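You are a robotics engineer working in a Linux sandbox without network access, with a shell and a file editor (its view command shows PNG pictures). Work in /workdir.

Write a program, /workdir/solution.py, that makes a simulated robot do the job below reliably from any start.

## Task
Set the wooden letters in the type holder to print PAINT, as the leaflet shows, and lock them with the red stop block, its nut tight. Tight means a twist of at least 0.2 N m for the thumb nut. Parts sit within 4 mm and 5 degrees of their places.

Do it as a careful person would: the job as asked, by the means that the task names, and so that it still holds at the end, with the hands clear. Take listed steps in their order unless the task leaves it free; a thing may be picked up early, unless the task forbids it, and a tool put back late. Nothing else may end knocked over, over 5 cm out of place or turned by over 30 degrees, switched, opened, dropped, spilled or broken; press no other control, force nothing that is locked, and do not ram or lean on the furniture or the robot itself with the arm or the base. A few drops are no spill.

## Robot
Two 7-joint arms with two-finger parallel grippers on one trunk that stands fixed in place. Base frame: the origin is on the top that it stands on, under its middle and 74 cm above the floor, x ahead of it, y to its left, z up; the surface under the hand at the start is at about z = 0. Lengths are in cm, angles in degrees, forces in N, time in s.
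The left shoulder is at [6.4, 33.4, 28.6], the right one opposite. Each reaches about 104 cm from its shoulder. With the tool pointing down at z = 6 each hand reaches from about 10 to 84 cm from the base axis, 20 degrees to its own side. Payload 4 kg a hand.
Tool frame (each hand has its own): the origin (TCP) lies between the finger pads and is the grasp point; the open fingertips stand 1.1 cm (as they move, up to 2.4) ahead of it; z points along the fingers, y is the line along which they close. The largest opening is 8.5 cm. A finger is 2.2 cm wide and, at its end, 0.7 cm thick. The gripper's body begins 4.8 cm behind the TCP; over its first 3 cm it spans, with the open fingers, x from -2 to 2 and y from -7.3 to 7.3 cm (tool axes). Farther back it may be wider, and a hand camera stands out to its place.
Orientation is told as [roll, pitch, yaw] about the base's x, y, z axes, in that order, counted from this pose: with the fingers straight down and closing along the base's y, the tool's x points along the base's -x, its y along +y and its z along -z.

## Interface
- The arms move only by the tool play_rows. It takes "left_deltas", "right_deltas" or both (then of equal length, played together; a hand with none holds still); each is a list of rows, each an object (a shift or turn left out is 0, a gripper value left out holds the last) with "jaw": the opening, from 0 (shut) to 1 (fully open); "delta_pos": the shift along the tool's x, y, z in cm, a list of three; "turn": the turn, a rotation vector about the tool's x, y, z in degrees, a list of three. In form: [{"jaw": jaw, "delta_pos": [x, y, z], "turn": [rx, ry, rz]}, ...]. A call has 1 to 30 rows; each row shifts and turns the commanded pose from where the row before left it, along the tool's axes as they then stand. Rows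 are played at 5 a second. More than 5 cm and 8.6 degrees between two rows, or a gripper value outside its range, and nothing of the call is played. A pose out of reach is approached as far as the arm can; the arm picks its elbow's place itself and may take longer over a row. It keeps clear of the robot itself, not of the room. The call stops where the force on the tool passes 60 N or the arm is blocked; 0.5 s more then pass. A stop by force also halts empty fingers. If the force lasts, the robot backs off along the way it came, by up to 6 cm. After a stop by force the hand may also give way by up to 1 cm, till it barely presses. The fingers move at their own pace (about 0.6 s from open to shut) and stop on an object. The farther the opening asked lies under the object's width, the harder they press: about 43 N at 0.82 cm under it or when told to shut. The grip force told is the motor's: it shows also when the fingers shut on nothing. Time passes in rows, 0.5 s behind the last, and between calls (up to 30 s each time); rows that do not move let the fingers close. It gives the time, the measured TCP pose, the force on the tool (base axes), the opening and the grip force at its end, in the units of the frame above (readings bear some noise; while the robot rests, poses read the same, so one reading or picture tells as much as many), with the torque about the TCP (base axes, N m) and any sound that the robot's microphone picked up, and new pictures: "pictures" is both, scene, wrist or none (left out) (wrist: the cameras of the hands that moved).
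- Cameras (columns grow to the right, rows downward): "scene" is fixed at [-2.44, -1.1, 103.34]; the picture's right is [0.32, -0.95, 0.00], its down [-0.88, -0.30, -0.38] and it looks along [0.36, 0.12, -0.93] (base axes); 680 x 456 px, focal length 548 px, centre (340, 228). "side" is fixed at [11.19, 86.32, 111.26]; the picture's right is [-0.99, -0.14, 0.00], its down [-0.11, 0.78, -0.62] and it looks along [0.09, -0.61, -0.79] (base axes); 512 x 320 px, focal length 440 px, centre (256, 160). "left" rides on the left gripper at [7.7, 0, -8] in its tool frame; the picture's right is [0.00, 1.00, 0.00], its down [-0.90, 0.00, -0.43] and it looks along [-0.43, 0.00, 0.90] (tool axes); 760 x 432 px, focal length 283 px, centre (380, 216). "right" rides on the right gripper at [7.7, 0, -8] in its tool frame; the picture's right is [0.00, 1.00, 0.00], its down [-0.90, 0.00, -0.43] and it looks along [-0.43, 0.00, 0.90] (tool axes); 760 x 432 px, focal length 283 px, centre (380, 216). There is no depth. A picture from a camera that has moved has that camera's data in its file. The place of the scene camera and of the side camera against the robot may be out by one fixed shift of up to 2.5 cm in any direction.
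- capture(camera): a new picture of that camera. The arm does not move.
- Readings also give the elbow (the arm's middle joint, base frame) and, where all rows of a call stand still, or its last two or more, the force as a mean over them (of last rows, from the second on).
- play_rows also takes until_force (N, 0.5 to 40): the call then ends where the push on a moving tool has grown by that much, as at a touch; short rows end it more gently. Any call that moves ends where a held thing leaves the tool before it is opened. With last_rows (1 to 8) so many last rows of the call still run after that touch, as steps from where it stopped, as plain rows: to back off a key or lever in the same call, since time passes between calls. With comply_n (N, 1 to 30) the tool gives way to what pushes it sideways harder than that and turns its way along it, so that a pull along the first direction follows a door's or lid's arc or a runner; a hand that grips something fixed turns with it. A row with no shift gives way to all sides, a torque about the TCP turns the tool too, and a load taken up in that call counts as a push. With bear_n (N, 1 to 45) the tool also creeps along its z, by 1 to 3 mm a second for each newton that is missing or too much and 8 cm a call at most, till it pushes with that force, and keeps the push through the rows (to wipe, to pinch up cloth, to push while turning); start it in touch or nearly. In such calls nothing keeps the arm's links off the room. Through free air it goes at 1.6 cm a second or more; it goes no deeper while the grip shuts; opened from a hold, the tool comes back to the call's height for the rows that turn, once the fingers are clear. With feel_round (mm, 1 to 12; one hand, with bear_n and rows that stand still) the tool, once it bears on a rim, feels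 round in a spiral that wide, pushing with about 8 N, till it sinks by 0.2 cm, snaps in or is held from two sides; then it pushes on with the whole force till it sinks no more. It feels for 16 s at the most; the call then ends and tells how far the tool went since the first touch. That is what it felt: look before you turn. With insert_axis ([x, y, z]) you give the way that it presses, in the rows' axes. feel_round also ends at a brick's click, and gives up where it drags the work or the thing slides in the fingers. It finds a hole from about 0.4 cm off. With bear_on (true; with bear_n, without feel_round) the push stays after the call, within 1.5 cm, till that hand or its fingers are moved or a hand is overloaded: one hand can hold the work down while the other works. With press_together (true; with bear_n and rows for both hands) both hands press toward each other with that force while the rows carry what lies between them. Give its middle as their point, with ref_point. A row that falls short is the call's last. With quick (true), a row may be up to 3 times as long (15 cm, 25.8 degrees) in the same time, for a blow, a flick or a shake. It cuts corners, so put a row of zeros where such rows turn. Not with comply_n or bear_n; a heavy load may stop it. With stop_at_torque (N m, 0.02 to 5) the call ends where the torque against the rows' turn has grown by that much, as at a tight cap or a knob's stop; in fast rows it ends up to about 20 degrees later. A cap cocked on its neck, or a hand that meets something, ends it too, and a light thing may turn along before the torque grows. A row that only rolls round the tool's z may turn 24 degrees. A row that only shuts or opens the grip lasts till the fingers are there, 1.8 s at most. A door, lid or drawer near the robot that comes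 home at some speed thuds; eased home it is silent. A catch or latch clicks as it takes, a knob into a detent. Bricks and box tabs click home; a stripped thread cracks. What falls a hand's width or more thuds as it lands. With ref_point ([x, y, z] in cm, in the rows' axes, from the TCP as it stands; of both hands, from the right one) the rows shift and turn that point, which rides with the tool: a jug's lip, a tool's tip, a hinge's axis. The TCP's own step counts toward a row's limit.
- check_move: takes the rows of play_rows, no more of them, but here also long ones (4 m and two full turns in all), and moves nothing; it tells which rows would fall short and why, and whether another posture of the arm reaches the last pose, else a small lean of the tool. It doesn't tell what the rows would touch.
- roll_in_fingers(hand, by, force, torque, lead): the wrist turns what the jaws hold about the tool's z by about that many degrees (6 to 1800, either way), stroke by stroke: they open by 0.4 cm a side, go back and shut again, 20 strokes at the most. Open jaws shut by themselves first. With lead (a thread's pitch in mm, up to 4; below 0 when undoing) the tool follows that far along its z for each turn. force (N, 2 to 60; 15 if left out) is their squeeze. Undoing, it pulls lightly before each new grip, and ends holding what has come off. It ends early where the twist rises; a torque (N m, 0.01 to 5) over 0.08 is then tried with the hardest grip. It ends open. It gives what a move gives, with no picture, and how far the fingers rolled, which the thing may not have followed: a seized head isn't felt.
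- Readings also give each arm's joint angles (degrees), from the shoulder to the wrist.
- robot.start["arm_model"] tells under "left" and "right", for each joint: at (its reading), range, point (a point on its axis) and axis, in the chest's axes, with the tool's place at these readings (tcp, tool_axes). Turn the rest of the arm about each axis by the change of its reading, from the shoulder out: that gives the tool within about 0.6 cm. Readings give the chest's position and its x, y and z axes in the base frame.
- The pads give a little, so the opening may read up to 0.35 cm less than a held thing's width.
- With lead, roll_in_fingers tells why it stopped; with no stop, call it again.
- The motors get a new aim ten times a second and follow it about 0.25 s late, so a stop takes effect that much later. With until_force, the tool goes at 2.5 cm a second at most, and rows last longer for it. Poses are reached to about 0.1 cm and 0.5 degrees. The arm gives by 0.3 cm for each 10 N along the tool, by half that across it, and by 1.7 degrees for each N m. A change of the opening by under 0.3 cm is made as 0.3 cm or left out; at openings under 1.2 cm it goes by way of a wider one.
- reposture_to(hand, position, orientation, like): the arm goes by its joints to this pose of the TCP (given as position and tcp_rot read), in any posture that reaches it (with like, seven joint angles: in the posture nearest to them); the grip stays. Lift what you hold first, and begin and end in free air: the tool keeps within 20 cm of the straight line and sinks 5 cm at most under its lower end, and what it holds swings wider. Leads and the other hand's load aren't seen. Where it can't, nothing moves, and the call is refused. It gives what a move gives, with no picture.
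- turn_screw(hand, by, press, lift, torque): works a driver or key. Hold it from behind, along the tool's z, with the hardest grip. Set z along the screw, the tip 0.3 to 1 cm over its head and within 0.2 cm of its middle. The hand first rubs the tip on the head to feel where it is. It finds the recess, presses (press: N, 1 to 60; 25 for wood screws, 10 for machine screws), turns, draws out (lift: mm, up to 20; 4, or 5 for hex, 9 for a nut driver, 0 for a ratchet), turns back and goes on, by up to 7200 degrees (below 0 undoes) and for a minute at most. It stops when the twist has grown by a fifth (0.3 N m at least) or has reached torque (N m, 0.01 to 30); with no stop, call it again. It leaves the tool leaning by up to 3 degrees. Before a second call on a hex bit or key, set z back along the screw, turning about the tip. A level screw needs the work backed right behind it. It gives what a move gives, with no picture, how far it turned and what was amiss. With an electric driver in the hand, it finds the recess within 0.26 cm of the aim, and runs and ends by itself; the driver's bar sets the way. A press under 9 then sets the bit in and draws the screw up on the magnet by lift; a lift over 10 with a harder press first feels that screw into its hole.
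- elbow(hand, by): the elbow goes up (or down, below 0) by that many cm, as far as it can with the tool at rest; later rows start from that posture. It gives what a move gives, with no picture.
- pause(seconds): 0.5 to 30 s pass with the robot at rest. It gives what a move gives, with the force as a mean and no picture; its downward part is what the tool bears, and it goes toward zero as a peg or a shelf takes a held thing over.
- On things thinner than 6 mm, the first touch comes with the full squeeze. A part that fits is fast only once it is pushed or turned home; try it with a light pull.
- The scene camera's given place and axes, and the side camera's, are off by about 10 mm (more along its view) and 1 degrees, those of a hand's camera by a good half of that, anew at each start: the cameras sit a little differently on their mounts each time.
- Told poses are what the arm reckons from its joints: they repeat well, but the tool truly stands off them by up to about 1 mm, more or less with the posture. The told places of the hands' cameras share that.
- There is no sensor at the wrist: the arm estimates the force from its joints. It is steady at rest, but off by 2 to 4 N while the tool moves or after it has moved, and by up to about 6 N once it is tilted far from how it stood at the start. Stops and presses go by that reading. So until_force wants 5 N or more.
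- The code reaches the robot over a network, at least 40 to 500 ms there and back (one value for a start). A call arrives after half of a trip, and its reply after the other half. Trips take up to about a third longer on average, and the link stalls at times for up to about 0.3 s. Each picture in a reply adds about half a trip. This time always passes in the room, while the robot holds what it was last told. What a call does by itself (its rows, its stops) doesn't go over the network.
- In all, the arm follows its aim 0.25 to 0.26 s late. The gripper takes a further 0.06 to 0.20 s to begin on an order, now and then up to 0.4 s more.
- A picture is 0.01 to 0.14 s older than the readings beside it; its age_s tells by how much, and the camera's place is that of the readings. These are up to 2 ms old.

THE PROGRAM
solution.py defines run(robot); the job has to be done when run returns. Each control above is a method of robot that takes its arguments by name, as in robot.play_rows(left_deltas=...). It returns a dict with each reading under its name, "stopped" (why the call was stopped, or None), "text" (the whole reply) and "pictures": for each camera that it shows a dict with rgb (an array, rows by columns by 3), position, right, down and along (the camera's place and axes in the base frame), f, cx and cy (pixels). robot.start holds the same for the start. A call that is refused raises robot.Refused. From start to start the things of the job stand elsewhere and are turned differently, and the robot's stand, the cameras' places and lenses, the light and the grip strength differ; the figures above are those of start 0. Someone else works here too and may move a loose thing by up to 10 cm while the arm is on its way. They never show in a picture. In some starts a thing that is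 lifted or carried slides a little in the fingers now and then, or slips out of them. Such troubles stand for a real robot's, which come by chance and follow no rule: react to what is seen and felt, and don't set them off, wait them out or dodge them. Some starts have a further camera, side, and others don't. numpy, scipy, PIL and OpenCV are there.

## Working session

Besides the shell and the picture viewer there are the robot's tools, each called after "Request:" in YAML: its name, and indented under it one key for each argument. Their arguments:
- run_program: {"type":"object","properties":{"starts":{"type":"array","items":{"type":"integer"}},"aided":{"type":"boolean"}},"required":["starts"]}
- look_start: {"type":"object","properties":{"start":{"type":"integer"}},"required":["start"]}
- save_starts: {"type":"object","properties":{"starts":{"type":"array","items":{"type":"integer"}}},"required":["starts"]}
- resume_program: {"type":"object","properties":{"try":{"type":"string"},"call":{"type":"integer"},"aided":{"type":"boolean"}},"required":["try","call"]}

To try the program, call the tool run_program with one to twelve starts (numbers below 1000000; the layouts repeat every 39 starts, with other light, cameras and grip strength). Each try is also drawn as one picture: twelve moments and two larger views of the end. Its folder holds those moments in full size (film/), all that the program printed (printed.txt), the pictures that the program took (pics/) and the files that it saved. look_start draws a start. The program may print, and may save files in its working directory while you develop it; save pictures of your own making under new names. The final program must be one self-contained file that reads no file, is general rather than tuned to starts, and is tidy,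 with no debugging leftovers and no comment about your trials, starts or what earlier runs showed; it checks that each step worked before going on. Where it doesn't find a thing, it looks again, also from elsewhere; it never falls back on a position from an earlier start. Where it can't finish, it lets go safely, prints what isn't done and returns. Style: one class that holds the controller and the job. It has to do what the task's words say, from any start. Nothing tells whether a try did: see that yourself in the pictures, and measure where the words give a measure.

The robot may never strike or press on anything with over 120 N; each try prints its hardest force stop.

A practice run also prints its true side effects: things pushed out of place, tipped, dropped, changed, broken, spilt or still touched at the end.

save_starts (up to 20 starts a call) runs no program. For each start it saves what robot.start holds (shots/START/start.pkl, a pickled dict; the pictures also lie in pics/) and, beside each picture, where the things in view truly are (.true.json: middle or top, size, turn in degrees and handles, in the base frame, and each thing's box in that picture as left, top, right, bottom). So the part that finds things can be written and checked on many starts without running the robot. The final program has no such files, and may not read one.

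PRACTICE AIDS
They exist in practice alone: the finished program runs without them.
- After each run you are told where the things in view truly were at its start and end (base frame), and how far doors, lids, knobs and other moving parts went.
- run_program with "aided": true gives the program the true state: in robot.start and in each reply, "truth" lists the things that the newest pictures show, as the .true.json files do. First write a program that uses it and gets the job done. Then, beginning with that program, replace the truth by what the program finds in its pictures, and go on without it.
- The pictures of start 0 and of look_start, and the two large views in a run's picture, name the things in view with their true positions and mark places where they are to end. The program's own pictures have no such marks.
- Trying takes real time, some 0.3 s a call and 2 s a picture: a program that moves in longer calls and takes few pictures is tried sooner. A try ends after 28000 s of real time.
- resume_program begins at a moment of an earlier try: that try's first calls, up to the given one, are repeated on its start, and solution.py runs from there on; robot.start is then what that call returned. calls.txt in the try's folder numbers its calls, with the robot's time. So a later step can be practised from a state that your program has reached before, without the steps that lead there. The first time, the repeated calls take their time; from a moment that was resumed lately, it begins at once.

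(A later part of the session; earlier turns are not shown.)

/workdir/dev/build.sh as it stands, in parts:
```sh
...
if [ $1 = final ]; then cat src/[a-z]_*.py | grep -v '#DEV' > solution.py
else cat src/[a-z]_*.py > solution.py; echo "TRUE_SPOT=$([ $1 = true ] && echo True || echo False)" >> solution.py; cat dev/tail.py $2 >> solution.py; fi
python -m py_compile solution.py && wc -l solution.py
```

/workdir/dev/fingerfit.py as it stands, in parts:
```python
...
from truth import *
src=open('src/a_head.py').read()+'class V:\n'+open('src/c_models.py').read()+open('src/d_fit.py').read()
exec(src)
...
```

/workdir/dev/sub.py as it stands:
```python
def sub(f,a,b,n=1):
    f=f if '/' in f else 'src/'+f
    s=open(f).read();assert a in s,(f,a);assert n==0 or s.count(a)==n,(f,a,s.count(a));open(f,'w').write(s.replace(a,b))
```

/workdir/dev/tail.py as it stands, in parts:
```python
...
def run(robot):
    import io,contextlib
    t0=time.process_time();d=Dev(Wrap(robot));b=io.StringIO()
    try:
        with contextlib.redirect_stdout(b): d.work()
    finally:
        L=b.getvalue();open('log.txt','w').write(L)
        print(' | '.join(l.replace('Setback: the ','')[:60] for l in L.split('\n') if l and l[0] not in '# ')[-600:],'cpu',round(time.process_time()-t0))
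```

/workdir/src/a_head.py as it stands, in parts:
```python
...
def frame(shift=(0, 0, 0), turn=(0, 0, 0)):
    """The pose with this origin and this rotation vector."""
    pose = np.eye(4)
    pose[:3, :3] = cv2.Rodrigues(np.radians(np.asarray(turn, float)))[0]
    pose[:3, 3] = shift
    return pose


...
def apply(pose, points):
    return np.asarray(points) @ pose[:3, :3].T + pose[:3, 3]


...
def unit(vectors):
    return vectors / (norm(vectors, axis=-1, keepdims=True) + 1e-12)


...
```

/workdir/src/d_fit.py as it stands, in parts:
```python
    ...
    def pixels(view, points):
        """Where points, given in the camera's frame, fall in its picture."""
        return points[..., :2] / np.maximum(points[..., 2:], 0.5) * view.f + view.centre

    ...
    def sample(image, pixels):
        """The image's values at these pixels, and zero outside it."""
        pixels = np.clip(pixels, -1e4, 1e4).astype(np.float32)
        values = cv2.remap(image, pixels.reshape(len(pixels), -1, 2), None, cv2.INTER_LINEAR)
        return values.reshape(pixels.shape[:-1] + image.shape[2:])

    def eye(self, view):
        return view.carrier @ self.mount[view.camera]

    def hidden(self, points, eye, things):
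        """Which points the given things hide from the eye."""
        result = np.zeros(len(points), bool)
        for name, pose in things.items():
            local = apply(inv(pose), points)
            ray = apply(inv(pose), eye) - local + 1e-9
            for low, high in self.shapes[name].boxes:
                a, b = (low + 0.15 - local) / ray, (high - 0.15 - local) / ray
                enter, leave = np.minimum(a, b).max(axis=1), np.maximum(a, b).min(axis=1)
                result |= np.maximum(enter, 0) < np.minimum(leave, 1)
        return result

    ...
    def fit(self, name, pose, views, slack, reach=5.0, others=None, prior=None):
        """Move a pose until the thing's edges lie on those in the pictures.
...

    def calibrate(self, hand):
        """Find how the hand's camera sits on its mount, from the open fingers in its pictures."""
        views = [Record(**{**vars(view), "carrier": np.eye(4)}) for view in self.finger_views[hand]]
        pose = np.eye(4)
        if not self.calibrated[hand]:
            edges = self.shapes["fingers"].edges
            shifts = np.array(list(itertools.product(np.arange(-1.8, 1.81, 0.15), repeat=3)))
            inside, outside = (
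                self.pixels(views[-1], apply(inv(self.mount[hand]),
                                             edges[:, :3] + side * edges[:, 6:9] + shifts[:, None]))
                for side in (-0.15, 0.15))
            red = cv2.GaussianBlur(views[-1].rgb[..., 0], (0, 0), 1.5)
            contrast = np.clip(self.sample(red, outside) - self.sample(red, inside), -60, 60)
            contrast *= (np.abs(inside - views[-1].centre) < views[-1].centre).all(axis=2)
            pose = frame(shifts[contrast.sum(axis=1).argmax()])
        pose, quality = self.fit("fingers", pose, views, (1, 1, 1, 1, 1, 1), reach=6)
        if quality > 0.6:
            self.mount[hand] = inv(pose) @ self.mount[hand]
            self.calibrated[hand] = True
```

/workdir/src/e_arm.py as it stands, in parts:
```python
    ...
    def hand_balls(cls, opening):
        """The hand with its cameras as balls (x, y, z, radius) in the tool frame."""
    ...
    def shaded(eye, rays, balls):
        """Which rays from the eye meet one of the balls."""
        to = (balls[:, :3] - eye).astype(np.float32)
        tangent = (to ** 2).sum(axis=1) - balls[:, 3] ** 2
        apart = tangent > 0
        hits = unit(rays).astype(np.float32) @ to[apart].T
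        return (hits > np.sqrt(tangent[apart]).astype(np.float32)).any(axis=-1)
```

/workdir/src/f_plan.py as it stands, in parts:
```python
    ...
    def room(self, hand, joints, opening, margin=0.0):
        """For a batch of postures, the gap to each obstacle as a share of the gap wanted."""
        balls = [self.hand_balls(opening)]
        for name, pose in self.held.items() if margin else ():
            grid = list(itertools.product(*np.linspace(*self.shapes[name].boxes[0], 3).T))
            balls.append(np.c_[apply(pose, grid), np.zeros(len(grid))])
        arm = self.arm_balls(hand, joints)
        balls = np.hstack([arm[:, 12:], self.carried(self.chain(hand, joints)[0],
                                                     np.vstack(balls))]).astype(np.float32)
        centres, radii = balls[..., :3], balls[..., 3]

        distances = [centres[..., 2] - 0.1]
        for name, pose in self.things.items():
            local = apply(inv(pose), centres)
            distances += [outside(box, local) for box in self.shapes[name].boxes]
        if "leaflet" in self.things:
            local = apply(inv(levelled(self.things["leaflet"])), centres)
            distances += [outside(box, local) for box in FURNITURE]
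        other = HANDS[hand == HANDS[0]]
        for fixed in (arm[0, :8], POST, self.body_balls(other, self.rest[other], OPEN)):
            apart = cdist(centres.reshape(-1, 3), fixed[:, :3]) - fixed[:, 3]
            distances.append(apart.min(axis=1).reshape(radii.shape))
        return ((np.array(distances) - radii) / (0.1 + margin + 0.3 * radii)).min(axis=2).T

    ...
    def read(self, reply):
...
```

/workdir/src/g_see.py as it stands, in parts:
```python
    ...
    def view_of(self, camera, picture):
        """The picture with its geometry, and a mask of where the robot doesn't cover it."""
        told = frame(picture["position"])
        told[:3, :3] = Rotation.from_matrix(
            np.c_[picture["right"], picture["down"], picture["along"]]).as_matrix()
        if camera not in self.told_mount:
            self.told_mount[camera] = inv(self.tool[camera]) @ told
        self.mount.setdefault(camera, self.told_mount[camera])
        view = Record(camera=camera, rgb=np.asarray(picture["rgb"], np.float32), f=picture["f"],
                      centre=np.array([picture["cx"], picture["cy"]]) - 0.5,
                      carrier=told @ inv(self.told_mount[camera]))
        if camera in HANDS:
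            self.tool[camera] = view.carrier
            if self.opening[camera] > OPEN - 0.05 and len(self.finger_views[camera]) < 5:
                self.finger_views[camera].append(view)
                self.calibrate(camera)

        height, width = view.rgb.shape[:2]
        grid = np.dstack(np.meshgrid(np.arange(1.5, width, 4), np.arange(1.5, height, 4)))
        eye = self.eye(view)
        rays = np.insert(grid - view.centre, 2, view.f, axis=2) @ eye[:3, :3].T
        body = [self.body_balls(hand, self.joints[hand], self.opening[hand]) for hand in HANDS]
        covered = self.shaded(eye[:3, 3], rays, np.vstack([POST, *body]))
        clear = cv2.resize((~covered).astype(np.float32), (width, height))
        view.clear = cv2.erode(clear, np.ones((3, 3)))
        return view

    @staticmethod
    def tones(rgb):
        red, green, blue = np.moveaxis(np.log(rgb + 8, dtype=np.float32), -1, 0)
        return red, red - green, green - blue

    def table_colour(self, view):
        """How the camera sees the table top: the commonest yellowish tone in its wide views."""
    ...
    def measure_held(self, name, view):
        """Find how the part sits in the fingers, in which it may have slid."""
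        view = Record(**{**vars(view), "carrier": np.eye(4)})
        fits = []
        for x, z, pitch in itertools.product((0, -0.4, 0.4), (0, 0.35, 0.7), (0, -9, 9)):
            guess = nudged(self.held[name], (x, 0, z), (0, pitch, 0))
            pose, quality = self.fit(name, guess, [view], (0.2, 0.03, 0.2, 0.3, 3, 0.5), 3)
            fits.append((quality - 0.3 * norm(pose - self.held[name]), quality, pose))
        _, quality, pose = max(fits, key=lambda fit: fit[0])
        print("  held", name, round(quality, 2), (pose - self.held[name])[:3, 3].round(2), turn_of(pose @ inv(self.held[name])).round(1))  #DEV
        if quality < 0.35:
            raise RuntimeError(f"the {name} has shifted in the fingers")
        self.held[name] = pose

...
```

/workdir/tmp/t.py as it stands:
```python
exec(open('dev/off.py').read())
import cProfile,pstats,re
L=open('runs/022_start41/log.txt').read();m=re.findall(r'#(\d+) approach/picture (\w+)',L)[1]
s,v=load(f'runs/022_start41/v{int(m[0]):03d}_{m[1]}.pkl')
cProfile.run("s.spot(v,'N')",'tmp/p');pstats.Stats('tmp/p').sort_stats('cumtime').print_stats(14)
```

```bash
cd /workdir && free -m; cat /sys/fs/cgroup/memory.max /sys/fs/cgroup/memory.events /sys/fs/cgroup/memory.peak 2>/dev/null; for s in 39 40 42 64 41 60; do ls -la --time-style=full-iso runs/022_start$s/pics | sed -n '4p;$p' | awk '{print $7,$9}' | tr '\n' ' '; echo; done; df -h /workdir /tmp | cat; du -sh runs cases; sed -n 30,38p runs/022_start41/calls.txt | cut -c1-150
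```

```text
               total        used        free      shared  buff/cache   available
Mem:            3984         350        2850          13        1019        3634
Swap:              0           0           0
00:00:00.000000000 000_left.json 00:00:00.000000000 094_left.png 
00:00:00.000000000 000_left.json 00:00:00.000000000 072_left.png 
00:00:00.000000000 000_left.json 00:00:00.000000000 118_left.png 
00:00:00.000000000 000_left.json 00:00:00.000000000 081_scene.png 
00:00:00.000000000 000_left.json 00:00:00.000000000 212_right.png 
00:00:00.000000000 000_left.json 00:00:00.000000000 240_left.png 
Filesystem      Size  Used Avail Use% Mounted on
/dev/vda        252G   14G   68G  17% /
/dev/vda        252G   14G   68G  17% /
11G	runs
653M	cases
30 104.6 s play_rows
31 106.5 s play_rows
32 106.7 s capture
33 112.4 s reposture_to
34 117.0 s reposture_to
35 150.0 s reposture_to
36 166.2 s reposture_to
37 172.0 s capture
38 173.4 s play_rows
```

```bash
cd /workdir && cat > tmp/e.py <<'E'
exec(open('dev/sub.py').read())
s=open('src/d_fit.py').read();i=s.index('    def calibrate(')
open('src/d_fit.py','w').write(s[:i]+'''    def finger_contrast(self, view, shifts):
        """For each shift of the fingers' outline, how much darker the picture is within it."""
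        edges, to_camera = self.shapes["fingers"].edges, inv(self.eye(view))
        outline = edges[:, :3] + shifts[:, None]
        inner, outer = (self.pixels(view, apply(to_camera, outline + side * edges[:, 6:9]))
                        for side in (-0.15, 0.15))
        red = cv2.GaussianBlur(view.rgb[..., 0], (0, 0), 1.5)
        contrast = np.clip(self.sample(red, outer) - self.sample(red, inner), -60, 60)
        return (contrast * (np.abs(inner - view.centre) < view.centre).all(axis=2)).sum(axis=1)

    def calibrate(self, view):
        """Find how a hand's camera sits on its mount, from the open fingers in its pictures."""
        hand, pose = view.camera, np.eye(4)
        views = self.finger_views[hand]
        views.append(self.from_tool(view))
        if not self.calibrated[hand]:
            shifts = np.array(list(itertools.product(np.linspace(-1.8, 1.8, 25), repeat=3)))
            contrasts = [self.finger_contrast(views[-1], batch) for batch in np.split(shifts, 25)]
            pose = frame(shifts[np.argmax(contrasts)])
        pose, quality = self.fit("fingers", pose, views, (1, 1, 1, 1, 1, 1), reach=6)
        if quality > 0.6:
            self.mount[hand] = inv(pose) @ self.mount[hand]
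            self.calibrated[hand] = True

''')
sub('d_fit.py','''    def hidden(self''','''    @staticmethod
    def from_tool(view):
        """A hand camera's view for measuring in the tool frame."""
        return Record(**{**vars(view), "carrier": np.eye(4)})

    def hidden(self''')
sub('g_see.py','''                self.finger_views[camera].append(view)
                self.calibrate(camera)
''','''                self.calibrate(view)
''')
sub('g_see.py','''        view = Record(**{**vars(view), "carrier": np.eye(4)})
        fits = []
''','''        view, fits = self.from_tool(view), []
''')
sub('e_arm.py','''        apart = tangent > 0
        hits = unit(rays).astype(np.float32) @ to[apart].T
        return (hits > np.sqrt(tangent[apart]).astype(np.float32)).any(axis=-1)
''','''        to, tangent = to[tangent > 0], np.sqrt(tangent[tangent > 0])
        return np.array([(row @ to.T > tangent).any(axis=1) for row in unit(rays)])
''')
sub('e_arm.py','to = (balls[:, :3] - eye).astype(np.float32)','to = balls[:, :3] - eye')
sub('e_arm.py','Which rays from the eye meet','Which of a grid of rays from the eye meet')
sub('f_plan.py','''        balls = [self.hand_balls(opening)]
''','''        if len(joints) > 50:
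            return np.vstack([self.room(hand, half, opening, margin)
                              for half in np.array_split(joints, 2)])
        balls = [self.hand_balls(opening)]
''')
sub('dev/tail.py',"round(time.process_time()-t0))","round(time.process_time()-t0),'MB',__import__('resource').getrusage(0).ru_maxrss//1024)")
E
python tmp/e.py; sed -i 's/s.finger_views\[v.camera\]=\[v\]/s.finger_views[v.camera]=[]/; s/s.calibrate(v.camera)/s.calibrate(v)/' tmp/t.py; python tmp/t.py; grep -n "calibrate(" dev/*.py | cut -c1-100
```

```text
base 88
view 98 [6, 9]
spot 161 [37, 67]
plan 161 [37, 41]
stage 161 [37, 54]
cal 161 [37, 43]
dev/fingerfit.py:34:  for k in G: v.calibrate(k)
dev/fingerfit.py:74:    v.mount[k]=M0.copy();v.calibrated[k]=False;v.calibrate(k);e=v.mount[k]@inv(g
```

```bash
cd /workdir && cat > dev/b.sh <<'E'
#!/bin/bash
# usage: b.sh N RUNDIRS... : the N lines before each setback
n=$1; shift
for r in "$@"; do echo "== $r"; grep -v "picture" runs/$r/log.txt | sed 's/ F \[[^]]*\]//; s/np.float64//; s/ \[[-0-9]*, [-0-9]*, [-0-9]*, [-0-9]*, [-0-9]*, [-0-9]*, [-0-9]*\]//' | grep -B$n "^Setback\|^Giving" | cut -c1-${W:-125}; done
E
chmod +x dev/b.sh; dev/b.sh 4 022_start44 022_start41 022_start63
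```

```text
== 022_start44
#93 insert/glide l 353.3 [21.58, -0.14, 4.23] [-0.4, 23.0, -73.7] w 4.8  stopped in row 10 (left hand): touch
#94 insert/release/set_jaws l 354.8 [21.54, -0.13, 4.22] [-0.4, 23.0, -73.7] w 5.68  
#95 insert/release/glide l 357.1 [22.36, -2.74, 10.65] [-0.3, 23.0, -73.7] w 5.68  
  holder 0.31 [ 0.1  -0.03  0.02] [-0.1 -0.   0.4]
Setback: the holder has moved
--
#105 straddle/glide l 385.9 [21.8, 0.08, 6.21] [-3.8, 9.4, -76.7] w 5.68  
#106 straddle/glide l 388.9 [21.42, 0.37, 4.14] [-3.7, 9.4, -77.2] w 5.72  
#107 take/set_jaws l 390.8 [21.55, 0.27, 4.27] [-3.2, 9.6, -76.9] w 4.8  
#108 take/rise/glide l 392.8 [21.44, 0.29, 9.69] [-3.6, 9.4, -77.1] w 3.96  stopped in row 4 (left hand): the held thing left
Setback: the I isn't properly in the fingers
--
#140 straddle/glide l 477.3 [27.6, 19.74, 3.88] [-0.2, 0.0, 173.2] w 5.68  
#141 take/set_jaws l 479.1 [27.62, 19.73, 3.9] [-0.2, 0.1, 173.2] w 4.8  
#142 take/rise/glide l 481.1 [27.57, 19.73, 9.37] [-0.2, 0.1, 173.2] w 4.8  
#143 carry/travel/swing l 484.0 [26.46, 6.2, 8.98] [0.0, -0.3, 131.3] w 3.88 stopped (left hand): the held thing left the too
Setback: stopped (left hand): the held thing left the tool; the commanded pose is now the measured one
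--
#154 straddle/glide l 511.6 [27.28, 5.87, 5.67] [0.4, -12.2, 123.1] w 5.68  
#155 straddle/glide l 514.7 [27.04, 6.13, 3.68] [-0.1, -11.7, 123.2] w 5.68  
#156 take/set_jaws l 516.5 [27.03, 6.13, 3.69] [-0.1, -11.6, 123.7] w 4.8  
#157 take/rise/glide l 518.5 [27.05, 6.1, 9.26] [-0.1, -11.5, 123.7] w 3.88  stopped in row 4 (left hand): the held thing lef
Setback: the A isn't properly in the fingers
== 022_start41
#83 straddle/glide r 345.0 [23.35, 13.6, 5.72] [-1.2, -8.7, 16.2] w 5.68  
#84 straddle/glide r 347.9 [23.69, 13.66, 3.5] [-1.2, -8.7, 16.2] w 5.68  
#85 take/set_jaws r 349.6 [23.7, 13.7, 3.55] [-1.2, -8.8, 16.2] w 4.81  
#86 take/rise/glide r 351.3 [23.72, 13.71, 9.05] [-1.2, -8.8, 16.3] w 3.96  stopped in row 4 (right hand): the held thing lef
Setback: the A isn't properly in the fingers
== 022_start63
#16 straddle/glide r 59.0 [15.69, 24.89, 4.55] [0.0, 40.0, -60.7] w 4.32  
#17 straddle/glide r 61.7 [15.03, 26.1, 2.69] [0.0, 39.9, -61.0] w 4.32  
#18 take/set_jaws r 63.4 [14.93, 26.08, 2.69] [0.0, 40.0, -61.2] w 3.4  
#19 take/rise/glide r 64.7 [14.95, 26.13, 8.19] [0.1, 39.9, -60.8] w 2.6  stopped in row 4 (right hand): the held thing left 
Setback: the T isn't properly in the fingers
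--
#32 straddle/glide r 94.9 [14.93, 26.7, 2.81] [0.0, -22.0, 120.1] w 4.36  
#33 take/set_jaws r 97.3 [14.92, 26.68, 2.8] [0.0, -21.9, 120.1] w 3.4  
#34 take/rise/glide r 99.0 [14.9, 26.63, 8.37] [0.0, -21.9, 120.1] w 3.4  
#35 carry/travel/swing r 101.3 [22.01, 13.72, 6.63] [1.7, -21.1, 122.2] w 2.6 stopped (right hand): the held thing left the t
Setback: stopped (right hand): the held thing left the tool; the commanded pose is now the measured one
--
#111 take/set_jaws l 402.9 [30.94, 27.73, 3.34] [-0.1, 11.9, -8.5] w 4.8  
#112 take/rise/glide l 404.6 [30.98, 27.74, 8.91] [-0.1, 11.9, -8.5] w 4.8  
#113 carry/travel/swing l 409.3 [39.12, 7.23, 7.91] [1.0, 5.3, 47.5] w 4.8 
#114 carry/travel/swing l 411.4 [39.33, 4.5, 7.89] [1.0, 6.0, 53.6] w 4.0 stopped (left hand): the held thing left the tool; 
Setback: stopped (left hand): the held thing left the tool; the commanded pose is now the measured one
```

```bash
cd /workdir && ls && wc -l src/*.py && cat dev/build.sh && cat dev/tail.py && free -m
```

```text
__pycache__
cases
dev
pics
runs
shots
solution.py
src
start0
tmp
  187 src/a_head.py
   39 src/b_init.py
  113 src/c_models.py
  142 src/d_fit.py
  114 src/e_arm.py
  179 src/f_plan.py
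  286 src/g_see.py
  414 src/h_job.py
 1474 total
#!/bin/bash
# usage: build.sh dev|true|final
cd /workdir
if [ $1 = final ]; then cat src/[a-z]_*.py | grep -v '#DEV' > solution.py
else cat src/[a-z]_*.py > solution.py; echo "TRUE_SPOT=$([ $1 = true ] && echo True || echo False)" >> solution.py; cat dev/tail.py $2 >> solution.py; fi
python -m py_compile solution.py && wc -l solution.py

# ======== DEV TAIL
import pickle, time, traceback, sys
np.set_printoptions(suppress=True, linewidth=200, precision=2)
TN={'type holder':'holder','stop block':'stop','thumb nut':'nut','poster type leaflet':'leaflet',**{f'letter {c.lower()} block':c for c in WIDTH}}
class Wrap:
    def __init__(s,r): s.r=r;s.start=r.start;s.Refused=r.Refused;s.truth=r.start.get('truth');s.n=0;s.t=0
    def __getattr__(s,k):
        def f(**a):
            st=[x.name for x in traceback.extract_stack()[:-1] if x.name not in('<genexpr>','<module>','_run_code','_run_module_as_main','play','reposture','run','work','set_part')][-3:]
            s.n+=1
            try: o=getattr(s.r,k)(**a)
            except Exception as e: print(f'#{s.n}',st,k,'REFUSED',e);raise
            if k=='capture': s.truth=o.get('truth');print(f'#{s.n}','/'.join(st),a['camera']);return o
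            h=a.get('hand') or ('left' if 'left_deltas' in a else 'right');s.t=o['t']
            extra=[l for l in o['text'].split('\n') if not l.startswith(('t:','left','right','chest','stops so'))]
            print(f'#{s.n}','/'.join(st),h[0],o['t'],o[h+'_position'],o[h+'_tcp_rot'],'F',o[h+'_wrist_force'],'w',o[h+'_gripper_width'],np.round(o[h+'_joint angles']).astype(int).tolist() if k!='play_rows' else '',' | '.join(extra)[:200].replace('the force on the tool changed by as much as was asked; the commanded pose now lies on the row\'s line, as far along as the tool got','touch'))
            return o
        return f
class Dev(Typesetter):
    def view_of(s,camera,picture):
        v=super().view_of(camera,picture);v.truth=s.robot.truth
        pic={k:(x if k!='rgb' else cv2.imencode('.png',np.asarray(x))[1]) for k,x in picture.items()}
        pickle.dump(dict(plan=s.plan and vars(s.plan),camera=camera,pic=pic,truth=v.truth,**{k:getattr(s,k) for k in('tool','joints','opening','mount','told_mount','things','held','seated','hand','rest','arms','table_samples','places','sharpness','bare','tried','hints')}),open(f'v{s.robot.n:03d}_{camera}.pkl','wb'))
        return v
    def spot(s,view,wanted=None):
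        t0=time.process_time();super().spot(view,wanted)
        T={TN[t['name']]:t for t in view.truth or [] if t['name'] in TN};F={r.name:r for r in view.log if r.taken}
        def d(r):
            if r.name=='leaflet': return ''
            if r.name in T: return '%.1f'%norm(apply(r.pose,s.shapes[r.name].middle)[:2]-T[r.name]['centre'][:2])
            return '(%.0f,%.0f)'%tuple(r.pose[:2,3])
        print('  spot',wanted,round(time.process_time()-t0,1),'s',' '.join(n+':'+d(r)+('/t%.0f'%tilt_of(r.pose) if tilt_of(r.pose)>5 and n!='leaflet' else '') for n,r in F.items()),'missed',[n for n in T if n not in F and n not in s.seated])
    def choose_plan(s,name):
        t0=time.process_time();p=super().choose_plan(name)
        print('  plan',name,round(time.process_time()-t0,1),'s',p and (p.hand,round(p.cost),p.width,p.stage is not None and p.stage[:3,3].round(1).tolist()));return p
def run(robot):
    import io,contextlib
    t0=time.process_time();d=Dev(Wrap(robot));b=io.StringIO()
    try:
        with contextlib.redirect_stdout(b): d.work()
    finally:
        L=b.getvalue();open('log.txt','w').write(L)
        print(' | '.join(l.replace('Setback: the ','')[:60] for l in L.split('\n') if l and l[0] not in '# ')[-600:],'cpu',round(time.process_time()-t0),'MB',__import__('resource').getrusage(0).ru_maxrss//1024)
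               total        used        free      shared  buff/cache   available
Mem:            3984         332        3016          13         871        3652
Swap:              0           0           0
```

```bash
cd /workdir && cat src/a_head.py src/b_init.py src/c_models.py src/d_fit.py
```

```text
"""Set the letters T, N, I, A, P in the type holder and lock them with stop block and nut.

Lengths are in cm and angles in degrees. A pose is a 4 x 4 matrix, in the base frame unless
it is said otherwise. The holder's x axis runs along its channel, toward the open end.
"""
import collections
import contextlib
import functools
import itertools
from types import SimpleNamespace as Record

import cv2
import numpy as np
from numpy.linalg import inv, norm
from scipy import fft, ndimage
from scipy.spatial.distance import cdist
from scipy.spatial.transform import Rotation

HANDS = ("left", "right")
ORDER = ("T", "N", "I", "A", "P", "stop", "nut")
LARGE = {"leaflet", "holder"}

# The handling.
TIGHT = 0.2         # the least twist for the nut, in N m
ATTEMPTS = 12       # how often a part is tackled at the most
STANDOFF = 9.0      # how far from its grip a hand stops to look
WAITING = 33.0      # at what height a hand waits
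CARRY = 4.5         # how high over its goal a part is carried
JAW_PLAY = 0.9      # how much wider than a part the jaws open around it
ENTRY = {"letter": (0.6, 0, 0), "stop": (0.22, 0, 0), "nut": (0, 0, 0.6)}   # off their places

# The parts.
FLOOR, WALL, END, STUD, STUD_TOP = 0.9, 1.8, -11.0, 8.8, 3.4
DEPTH = 4.8
WIDTH = {"T": 3.4, "N": 3.7, "I": 1.5, "A": 4.0, "P": 3.2, "E": 2.9, "L": 2.6}
GLYPH = {
    "T": [(-1.44, 2.15), (-1.44, 1.3), (-.43, 1.3), (-.43, -2.15), (.43, -2.15), (.43, 1.3),
          (1.44, 1.3), (1.44, 2.15)],
    "N": [(-1.6, 2.15), (-1.6, -2.15), (-.7, -2.15), (.77, .45), (.77, -2.15), (1.6, -2.15),
          (1.6, 2.15), (.7, 2.15), (-.77, -.45), (-.77, 2.15)],
    "I": [(-.5, 2.15), (-.5, -2.15), (.5, -2.15), (.5, 2.15)],
    "A": [(-.49, 2.15), (-1.75, -2.15), (-.88, -2.15), (-.62, -1.28), (.62, -1.28),
          (.88, -2.15), (1.75, -2.15), (.49, 2.15)],
    "P": [(1.36, 2.14), (-.3, 2.14), (-1.02, 1.83), (-1.33, 1.18), (-1.33, .36), (-1.04, -.3),
          (-.3, -.61), (.56, -.61), (.56, -2.15), (1.36, -2.15)],
    "E": [(-1.2, 2.15), (-1.2, 1.3), (.37, 1.3), (.37, .43), (-.91, .43), (-.91, -.38),
          (.37, -.38), (.37, -1.3), (-1.2, -1.3), (-1.2, -2.15), (1.2, -2.15), (1.2, 2.15)],
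    "L": [(.24, 2.15), (.24, -1.3), (-1.05, -1.3), (-1.05, -2.15), (1.05, -2.15), (1.05, 2.15)],
}
P_COUNTER = [(.5, 1.3), (-.2, 1.3), (-.52, .97), (-.52, .55), (-.2, .22), (.5, .22)]
SYMMETRY = {"N": 180, "I": 180, "nut": 90}
PRINTS = [
    ("print", [(0.9, 1.85), (19.3, 1.85), (19.3, 7.25), (0.9, 7.25)]),
    ("red", [(13.9, 2.7), (18.3, 2.7), (18.3, 6.3), (13.9, 6.3)]),
    ("print", [(-16.1, 8.65), (-17.7, 5.1), (-3.9, 1.15), (-2.4, 4.7)]),
    ("red", [(-6.8, 5.7), (-7.7, 3.5), (-4.1, 2.5), (-3.4, 4.9)]),
    ("print", [(-18.8, 23.9), (-19.7, 21.8), (-11.3, 19.4), (-10.5, 21.6)]),
    ("red", [(4.1, 15.2), (3.2, 12.9), (6.3, 12.0), (7.0, 14.3)]),
]

# Edges to fit to: any, those that count only between two visible faces, the outlines of dark
# things, the rims of holes and the outline of brass. For the last three a mix of red, green and
# blue is known to grow outward.
STYLES = ("any", "crease", "dark", "hole", "brass")
OUTWARD = np.array([(0, 0, 0), (0, 0, 0), (0.7, 0.3, 0), (0.7, 0.3, 0), (0, -1, 1.45)])

# The wall behind the leaflet and the shelf over it, as boxes measured from the leaflet's foot.
FURNITURE = np.array([((-200, 21, 0), (200, 99, 200)), ((-200, -3, 71.5), (200, 99, 200))])

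# The robot. The fingers' outline is that of the open finger at -y, in the tool frame.
OPEN, HALF_FINGER = 8.5, 1.1
FINGER_OUTLINE = [
    ((1.169, -4.831, 0.684), (1.157, -4.22, 0.673), (0.79, 0.03, 0.61)),
    ((0.535, -4.154, 0.883), (-0.745, -4.156, 0.841), (-0.02, 0.91, 0.42)),
    ((-0.852, -4.155, 0.694), (-0.863, -4.151, -2.244), (-0.44, 0.9, 0.0)),
    ((0.88, -5.458, -2.265), (0.875, -5.456, -0.153), (0.63, -0.78, 0.0)),
    ((1.356, -5.304, -3.109), (1.356, -5.093, -2.929), (0.75, -0.43, 0.51)),
    ((0.868, -6.513, -3.42), (0.867, -5.928, -3.206), (0.69, -0.25, 0.68)),
    ((1.361, -6.763, -3.56), (1.361, -6.503, -3.552), (0.59, -0.03, 0.81)),
    ((1.359, -7.114, -3.828), (1.359, -6.914, -3.583), (0.79, -0.48, 0.39)),
    ((1.377, -7.059, -5.172), (1.379, -7.192, -4.115), (0.73, -0.68, -0.09)),
    ((1.796, -2.945, -4.889), (1.804, -2.397, -5.528), (-0.04, 0.76, 0.65)),
]
POST = np.array([(0, 0, 2, 5.4), (0, 0, 7, 5.4), (5, 0, 11, 3.2), (-9, 0, 11, 5)]
                + [(-0.3 * z, 0, 11 + z, 3) for z in range(0, 80, 4)])

# Surface colours as mixtures: weight, mean and spread of (log red, log red/green, log green/blue)
# in a picture that is balanced so that the table top has TABLE_RGB.
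TABLE_RGB = np.array([180.0, 145.0, 98.0])
BLURRED_GLYPH = (0.25, (4.68, .25, .33), (.16, .04, .06))
COLOURS = {
    "table": [(6, (5.24, .2, .37), (.13, .02, .03)), (1, (4.95, .22, .39), (.22, .025, .035))],
    "board": [(2, (4.9, .35, .41), (.14, .022, .03)), (.4, (4.55, .38, .44), (.22, .03, .04))],
    "block": [(1, (5.1, .3, .48), (.18, .03, .05)), (1, (4.7, .36, .57), (.25, .04, .06)),
              BLURRED_GLYPH],
    "dark": [(1, (4.28, .18, .17), (.22, .045, .06)), (.4, (3.85, .33, .38), (.3, .07, .11)),
             BLURRED_GLYPH],
    "grey": [(1, (4.33, .04, .08), (.22, .03, .03)), (.5, (3.9, .06, .11), (.4, .06, .08))],
    "red": [(1, (5.1, .95, .21), (.18, .17, .07)), (.5, (4.6, 1.1, .37), (.3, .2, .1))],
    "brass": [(1, (4.95, .36, 1.05), (.3, .08, .17)), (.4, (5.45, .16, .65), (.12, .08, .15))],
    "white": [(1, (5.35, .08, .12), (.2, .035, .04))],
}

PALETTE = ("table", "wood", "red", "brass", "white", "dark", "grey", "hole", "print")  # light first

# How things are looked for: their names, the turns by which they may lie and how likely that
# is, the colour that gives them away and over how many cm it is pooled, the pixels per cm of the
# search, how far it goes from such a patch, and how well the pattern of light and dark must match.
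Search = collections.namedtuple("Search", "names turns likely colour pool scale reach pattern")
LETTERS = tuple(WIDTH)
UPRIGHT = ((0, 0, 0),)
LEANING = ((24, 0, 0), (-24, 0, 0), (0, 24, 0), (0, -24, 0))
ON_EDGE = ((0, 90, 0), (0, -90, 0), (90, 0, 0))
SEARCHES = (
    Search(("leaflet",), UPRIGHT, 1, "red", 1.0, 2, 3, 0.35),
    Search(("holder",), UPRIGHT, 1, "print", 2.5, 2, 12, 0.1),
    Search(("stop",), UPRIGHT, 1, "red", 1.2, 4, 2.5, 0.1),
    Search(LETTERS, UPRIGHT, 1, "dark", 0.9, 5, 2, 0.4),
    Search(("nut",), UPRIGHT, 1, "brass", 0.8, 6, 1, 0.1),
    Search(("stop",), LEANING + ON_EDGE, 0.95, "red", 1.2, 4, 2.5, -1),
    Search(("nut",), ((0, 180, 0),), 0.95, "brass", 0.8, 6, 1, 0.1),
    Search(("nut",), ((0, 35, 0), (0, 90, 0)), 0.9, "brass", 0.8, 12, 1, -1),
    Search(LETTERS, LEANING, 0.75, "dark", 0.9, 5, 2, 0.4),
    Search(LETTERS, (*ON_EDGE, (-90, 0, 0), (0, 180, 0)), 0.85, "block", 0.9, 5, 2, -1),
)


def frame(shift=(0, 0, 0), turn=(0, 0, 0)):
    """The pose with this origin and this rotation vector."""
    pose = np.eye(4)
    pose[:3, :3] = cv2.Rodrigues(np.radians(np.asarray(turn, float)))[0]
    pose[:3, 3] = shift
    return pose


def turn_of(pose):
    return Rotation.from_matrix(pose[..., :3, :3]).as_rotvec(degrees=True)


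def apply(pose, points):
    return np.asarray(points) @ pose[:3, :3].T + pose[:3, 3]


def nudged(pose, shift=(0, 0, 0), turn=(0, 0, 0)):
    """The pose shifted, and turned about its own origin, along the axes of its parent frame."""
    result = frame(turn=turn) @ pose
    result[:3, 3] = pose[:3, 3] + shift
    return result


def unit(vectors):
    return vectors / (norm(vectors, axis=-1, keepdims=True) + 1e-12)


def tilt_of(pose):
    return np.degrees(np.arccos(np.clip(pose[2, 2], -1, 1)))


def levelled(pose):
    return frame(pose[:3, 3], (0, 0, np.degrees(np.arctan2(pose[1, 0], pose[0, 0]))))


def spun(pose, like):
    """The pose turned about its own z, till its y comes as near as it can to that of like."""
    x, y, _ = like[:3, 1] @ pose[:3, :3]
    return pose @ frame(turn=(0, 0, np.degrees(np.arctan2(-x, y))))


def outside(box, points):
    """How far the points lie outside the box."""
    return norm(np.maximum(0, np.maximum(box[0] - points, points - box[1])), axis=-1)


def alike(poses, pose, angle=18):
    miss = inv(pose) @ poses
    return (norm(miss[..., :3, 3], axis=-1) < 3) & (norm(turn_of(miss), axis=-1) < angle)


def rectangle(x0, x1, y0, y1):
    return [(x0, y0), (x1, y0), (x1, y1), (x0, y1)]


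def circle(radius, corners, x=0.0):
    angles = np.arange(corners) * 2 * np.pi / corners
    return np.c_[x + radius * np.cos(angles), radius * np.sin(angles)]


class Typesetter:
    """Sees the parts, plans and makes the arms' moves, and does the job.

    One hand works at a time while the other rests. A step that fails raises RuntimeError.
    """

    def __init__(self, robot):
        start = robot.start
        chest = frame(start["chest position"])
        chest[:3, :3] = np.array(start["chest axes"]).T
        self.robot = robot
        self.shapes = self.build_shapes()
        self.arms = {hand: self.arm_from(start["arm_model"][hand], chest) for hand in HANDS}
        self.tool, self.joints, self.opening = {}, {}, {}
        self.read(start)
        self.hand = HANDS[0]
        self.rest = dict(self.joints)

        self.fixed_cameras = [camera for camera in start["pictures"] if camera not in HANDS]
        self.told_mount = {camera: np.eye(4) for camera in self.fixed_cameras}
        self.mount, self.table_samples = {}, {}
        self.calibrated = dict.fromkeys(HANDS, False)
        self.finger_views = {hand: [] for hand in HANDS}

        self.things = {}        # the poses of the things whose whereabouts are known
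        self.sharpness = {}     # with how many pixels per cm these were seen
        self.hints = {}         # the last or likely poses of the others
        self.held = {}          # the part in the working hand, with its pose in the tool frame
        self.plan = None        # how the present part is to be handled
        self.seated = []        # the parts that are done
        self.bare = set()       # spots where the table top was seen to be free
        self.tried = {hand: [] for hand in HANDS}       # grips that have led to a setback
        self.bumps = {hand: [] for hand in HANDS}       # postures that something is in the way of

        self.places, reach = {"nut": frame((STUD, 0, FLOOR + self.shapes["stop"].size[2]))}, END
        for name in ORDER[:-1]:
            reach += self.shapes[name].size[0]
            self.places[name] = frame((reach - self.shapes[name].size[0] / 2, 0, FLOOR))

    # ---------------------------------------------------------------- shapes

    @staticmethod
    def add_edge(shape, a, b, normals, style):
        """Sample the edge between two faces; the first normal points away from a dark side."""
        count = max(1, int(round(norm(b - a) / shape.spacing)))
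        for share in (np.arange(count) + 0.5) / count:
            shape.edges.append(np.r_[a + share * (b - a), (b - a) / count, normals[0],
                                     normals[1], STYLES.index(style)])

    @classmethod
    def add_prism(cls, shape, outline, low, high, colour, top=None, foot=None, sides=None):
        """Add an upright prism; top, foot and sides give the style of the edges to fit to."""
        up = np.array([0.0, 0.0, 1.0])
        ring = np.c_[outline, np.zeros(len(outline))]
        ahead = np.roll(ring, -1, axis=0)
        outward = unit(np.cross(ahead - ring, up))
        for a, b, normal, before in zip(ring, ahead, outward, np.roll(outward, 1, axis=0)):
            wall = np.array([a + low * up, b + low * up, b + high * up, a + high * up])
            if colour and high > low:
                shape.faces.append((wall, normal, colour))
            for style, i, j, other in ((top, 3, 2, up), (foot, 0, 1, -up), (sides, 0, 3, before)):
                if style:
                    cls.add_edge(shape, wall[i], wall[j], (normal, other), style)
        if colour:
            shape.faces.append((ring + high * up, up, colour))
            if high > low:
                shape.faces.append((ring + low * up, -up, colour))

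    @classmethod
    def build_shapes(cls):
        """Faces to draw, edges to fit and boxes to keep clear of, for everything in the job."""
        shapes = {}

        def new(name, spacing, *boxes):
            shapes[name] = Record(spacing=spacing, boxes=np.array(boxes, float), faces=[], edges=[])
            return lambda *args, **styles: cls.add_prism(shapes[name], *args, **styles)

        half = DEPTH / 2
        for name, width in WIDTH.items():
            add = new(name, 0.4, ((-width / 2, -half, 0), (width / 2, half, 2.0)))
            add(rectangle(-width / 2, width / 2, -half, half), 0, 1.97, "wood",
                top="crease", foot="any", sides="any")
            add(GLYPH[name], 1.98, 2.3, "dark", top="dark", foot="dark")
            if name == "P":
                add(P_COUNTER, 2.15, 2.15, "wood")

        add = new("stop", 0.4, ((-3, -half, 0), (3, half, 1.8)))
        slot = rectangle(0.3, 1.3, -0.38, 0.38)
        add(slot, 0.02, 0.03, "hole", foot="hole")
        add(rectangle(-2.98, 2.98, -2.38, 2.38), 0.03, 1.77, "red",
            top="any", foot="any", sides="any")
        add(slot, 1.78, 1.78, "hole", top="hole")

        add = new("nut", 0.4, ((-1.3, -1.3, 0), (1.3, 1.3, 1.4)))
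        add(circle(0.32, 10), 0, 0.01, "hole", foot="hole")
        for ring, low, high in ((circle(0.8, 12), 0, 0.4), (circle(1.275, 20), 0.4, 1.4)):
            add(ring, low, high, "brass", top="brass", foot="brass", sides="brass")
            add(ring, low, high, None, top="crease" if low else None, foot="crease")
        add(circle(0.32, 10), 1.4, 1.4, "hole", top="hole")

        add = new("holder", 0.6, ((-12.2, -3.6, 0), (12.2, 3.6, FLOOR)),
                  ((-12.2, -3.6, 0), (12.2, -2.45, WALL)), ((-12.2, 2.45, 0), (12.2, 3.6, WALL)),
                  ((-12.2, -3.6, 0), (END, 3.6, WALL)),
                  ((STUD - 0.3, -0.3, 0), (STUD + 0.3, 0.3, STUD_TOP)))
        x, y, inner = 12.17, 3.58, 2.46
        add(rectangle(-x, x, -y, y), 0.05, FLOOR, "grey", foot="dark")
        add([(-x, -y), (x, -y), (x, -inner), (END, -inner), (END, inner), (x, inner), (x, y),
             (-x, y)], FLOOR, WALL - 0.03, "grey", top="any")
        add(circle(0.3, 8, STUD), FLOOR, STUD_TOP, "white")

        add = new("leaflet", 1.5, ((-21, 0, -12), (21, 29.7, 0)))
        add(rectangle(-21, 21, 0, 29.7), 0, 0, "white", top="any")
        for colour, outline in PRINTS:
            add(outline, 0, 0, colour, top="dark" if colour == "print" else None)

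        new("fingers", 0.25)
        for (a, b, normal), side in itertools.product(np.array(FINGER_OUTLINE), (1, -1)):
            mirror = np.array([1, side, 1])
            cls.add_edge(shapes["fingers"], a * mirror, b * mirror,
                         (normal * mirror, -normal * mirror), "dark")

        for shape in shapes.values():
            shape.edges = np.array(shape.edges)
            if shape.faces:
                cls.index_faces(shape)
                shape.middle = shape.boxes[0].mean(axis=0)
                shape.size = shape.boxes[0, 1] - shape.boxes[0, 0]
        return shapes

    @staticmethod
    def index_faces(shape):
        shape.corners = np.vstack([face[0] for face in shape.faces])
        shape.first = np.cumsum([0] + [len(face[0]) for face in shape.faces])
        shape.normals = np.array([face[1] for face in shape.faces])

    def lowest(self, name, pose):
        """How high the thing's lowest corner is."""
        return apply(pose, self.shapes[name].corners)[:, 2].min()

    def seat(self, name):
        """Count the part as done, and from now on as a piece of the holder."""
        part, holder, shift = self.shapes[name], self.shapes["holder"], self.places[name][:3, 3]
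        across = part.edges[(np.abs(unit(part.edges[:, 3:6])[:, 1]) > 0.9)
                            & (part.edges[:, 12] != STYLES.index("crease"))]
        across[:, :3] += shift
        holder.edges = np.vstack([holder.edges, across])
        holder.boxes = np.vstack([holder.boxes, part.boxes + shift])
        holder.faces += [(corners + shift, *rest) for corners, *rest in part.faces]
        self.index_faces(holder)
        self.seated.append(name)
        self.things.pop(name, None)

    # ---------------------------------------------------------------- measuring by edges

    @staticmethod
    def pixels(view, points):
        """Where points, given in the camera's frame, fall in its picture."""
        return points[..., :2] / np.maximum(points[..., 2:], 0.5) * view.f + view.centre

    @staticmethod
    def sample(image, pixels):
        """The image's values at these pixels, and zero outside it."""
        pixels = np.clip(pixels, -1e4, 1e4).astype(np.float32)
        values = cv2.remap(image, pixels.reshape(len(pixels), -1, 2), None, cv2.INTER_LINEAR)
        return values.reshape(pixels.shape[:-1] + image.shape[2:])

    def eye(self, view):
        return view.carrier @ self.mount[view.camera]

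    @staticmethod
    def from_tool(view):
        """A hand camera's view for measuring in the tool frame."""
        return Record(**{**vars(view), "carrier": np.eye(4)})

    def hidden(self, points, eye, things):
        """Which points the given things hide from the eye."""
        result = np.zeros(len(points), bool)
        for name, pose in things.items():
            local = apply(inv(pose), points)
            ray = apply(inv(pose), eye) - local + 1e-9
            for low, high in self.shapes[name].boxes:
                a, b = (low + 0.15 - local) / ray, (high - 0.15 - local) / ray
                enter, leave = np.minimum(a, b).max(axis=1), np.maximum(a, b).min(axis=1)
                result |= np.maximum(enter, 0) < np.minimum(leave, 1)
        return result

    def match_edges(self, name, pose, view, reach, others):
        """Search the picture across the thing's visible edges, up to reach pixels away.

        Gives the edge points in the camera's frame, how their images move with them, the
        offsets of the edges found and how distinct these are (0 to 1).
        """
        edges, eye = self.shapes[name].edges, self.eye(view)
        to_camera = inv(eye) @ pose
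        sight = unit(inv(to_camera)[:3, 3] - edges[:, :3])
        facing = (sight * edges[:, 6:9]).sum(axis=1), (sight * edges[:, 9:12]).sum(axis=1)
        least, most = np.sort(facing, axis=0)
        styles, crease, contour = edges[:, 12].astype(int), least > 0.2, least * most < 0
        used = np.choose(styles, [crease | contour & (most > 0.2), crease, contour,
                                  facing[1] > 0.3, contour])
        at = self.pixels(view, apply(to_camera, edges[:, :3]))
        used &= (np.abs(at - view.centre) < view.centre - 3).all(axis=1)
        if name != "fingers":
            blockers = {**others, name: pose}
            if name == "nut":
                del blockers[name]
                within = cv2.erode(self.draw_in(view, name, pose)[..., 0], np.ones((5, 5)))
                used &= (styles != STYLES.index("brass")) | (self.sample(within, at) == 0)
            used &= self.sample(view.clear, at) > 0.99
            used &= ~self.hidden(apply(pose, edges[:, :3]), eye[:3, 3], blockers)
        if not used.any():
            return np.zeros((0, 3)), np.zeros((0, 3)), np.zeros(0), np.zeros(0)

        edges, at, mix = edges[used], at[used], OUTWARD[styles[used], None]
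        points = apply(to_camera, edges[:, :3])
        along = self.pixels(view, points + edges[:, 3:6] @ to_camera[:3, :3].T) - at
        across = unit(along[:, ::-1] * (1, -1))
        outward = self.pixels(view, points + 0.1 * edges[:, 6:9] @ to_camera[:3, :3].T) - at
        across *= np.where((outward * across).sum(axis=1, keepdims=True) < 0, -1, 1)

        steps = np.arange(-reach - 2, reach + 2.01, 0.5)
        line = at[:, None] + steps[:, None] * across[:, None]
        taps = line[:, :, None] + np.linspace(-0.3, 0.3, 5)[:, None] * along[:, None, None]
        profile = self.sample(view.rgb, np.clip(taps, 0, 2 * view.centre)).mean(axis=2)
        if name == "nut":       # glare bleaches brass
            profile[..., 2] *= np.interp(profile[..., 1], (205, 245), (1, 0.5))
        change = 2 * ndimage.gaussian_filter1d(profile, 1.4, axis=1, order=1, mode="nearest")
        slope = np.where(mix.any(axis=2), (change * mix).sum(axis=2), norm(change, axis=2) / 1.5)
        before, here, after = slope[:, 2:-4], slope[:, 3:-3], slope[:, 4:-2]
        peaks = here * (here >= before) * (here > after) * np.exp(-(steps[3:-3] / reach) ** 2)
        best = np.arange(len(at)), peaks.argmax(axis=1)
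        bend = np.minimum(before[best] - 2 * here[best] + after[best], -1e-6)
        offset = steps[3:-3][best[1]] + np.clip(0.25 * (before - after)[best] / bend, -0.5, 0.5)
        distinct = np.clip((here[best] - 1.5) / 8, 0, 1) * (peaks[best] > 0)
        gain = np.c_[across * view.f, -((at - view.centre) * across).sum(axis=1)] / points[:, 2:]
        return points, gain, offset, distinct

    def fit(self, name, pose, views, slack, reach=5.0, others=None, prior=None):
        """Move a pose until the thing's edges lie on those in the pictures.

        slack tells how far it may plausibly be from the prior: three shifts and three turns
        along the axes of its parent frame. Gives the pose, and the share of the edges that agree
        in the direction where they agree least.
        """
        prior = pose if prior is None else prior
        stiffness = 1 / (np.array(slack, float) + 1e-4) ** 2
        for window in np.r_[reach, np.geomspace(reach, 2, 5), 2]:
            rows, offsets, weights = [], [], []
            for view in views:
                points, gain, offset, distinct = self.match_edges(name, pose, view, window,
                                                                  others or {})
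                eye = self.eye(view)
                gain = gain @ eye[:3, :3].T
                lever = apply(eye, points) - pose[:3, 3]
                rows.append(np.c_[gain, np.radians(np.cross(lever, gain))])
                offsets.append(offset)
                weights.append(distinct)
            rows, offsets, weights = (np.concatenate(part) for part in (rows, offsets, weights))
            drift = np.r_[pose[:3, 3] - prior[:3, 3], turn_of(pose @ inv(prior))]
            step = np.zeros(6)
            for scale in (window, window / 2, window / 4, window / 4):
                trust = 0.5 * weights / (1 + ((offsets - rows @ step) / scale) ** 2)
                step = np.linalg.solve(rows.T @ (rows * trust[:, None]) + np.diag(stiffness),
                                       rows.T @ (trust * offsets) - stiffness * drift)
            pose = nudged(pose, step[:3], step[3:])
        tolerance = 0.6 + 0.035 * norm(rows[:, :3], axis=1)
        agreed = (np.abs(offsets - rows @ step) < tolerance) * np.minimum(1, 3 * weights)
        ways = (unit(rows[:, :2]) @ circle(1, 24).T) ** 2
        return pose, ((agreed @ ways + 0.9) / (ways.sum(axis=0) + 2)).min() * (len(rows) > 10)

    def finger_contrast(self, view, shifts):
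        """For each shift of the fingers' outline, how much darker the picture is within it."""
        edges, to_camera = self.shapes["fingers"].edges, inv(self.eye(view))
        outline = edges[:, :3] + shifts[:, None]
        inner, outer = (self.pixels(view, apply(to_camera, outline + side * edges[:, 6:9]))
                        for side in (-0.15, 0.15))
        red = cv2.GaussianBlur(view.rgb[..., 0], (0, 0), 1.5)
        contrast = np.clip(self.sample(red, outer) - self.sample(red, inner), -60, 60)
        return (contrast * (np.abs(inner - view.centre) < view.centre).all(axis=2)).sum(axis=1)

    def calibrate(self, view):
        """Find how a hand's camera sits on its mount, from the open fingers in its pictures."""
        hand, pose = view.camera, np.eye(4)
        views = self.finger_views[hand]
        views.append(self.from_tool(view))
        if not self.calibrated[hand]:
            shifts = np.array(list(itertools.product(np.linspace(-1.8, 1.8, 25), repeat=3)))
            contrasts = [self.finger_contrast(views[-1], batch) for batch in np.split(shifts, 25)]
            pose = frame(shifts[np.argmax(contrasts)])
        pose, quality = self.fit("fingers", pose, views, (1, 1, 1, 1, 1, 1), reach=6)
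        if quality > 0.6:
            self.mount[hand] = inv(pose) @ self.mount[hand]
            self.calibrated[hand] = True
```

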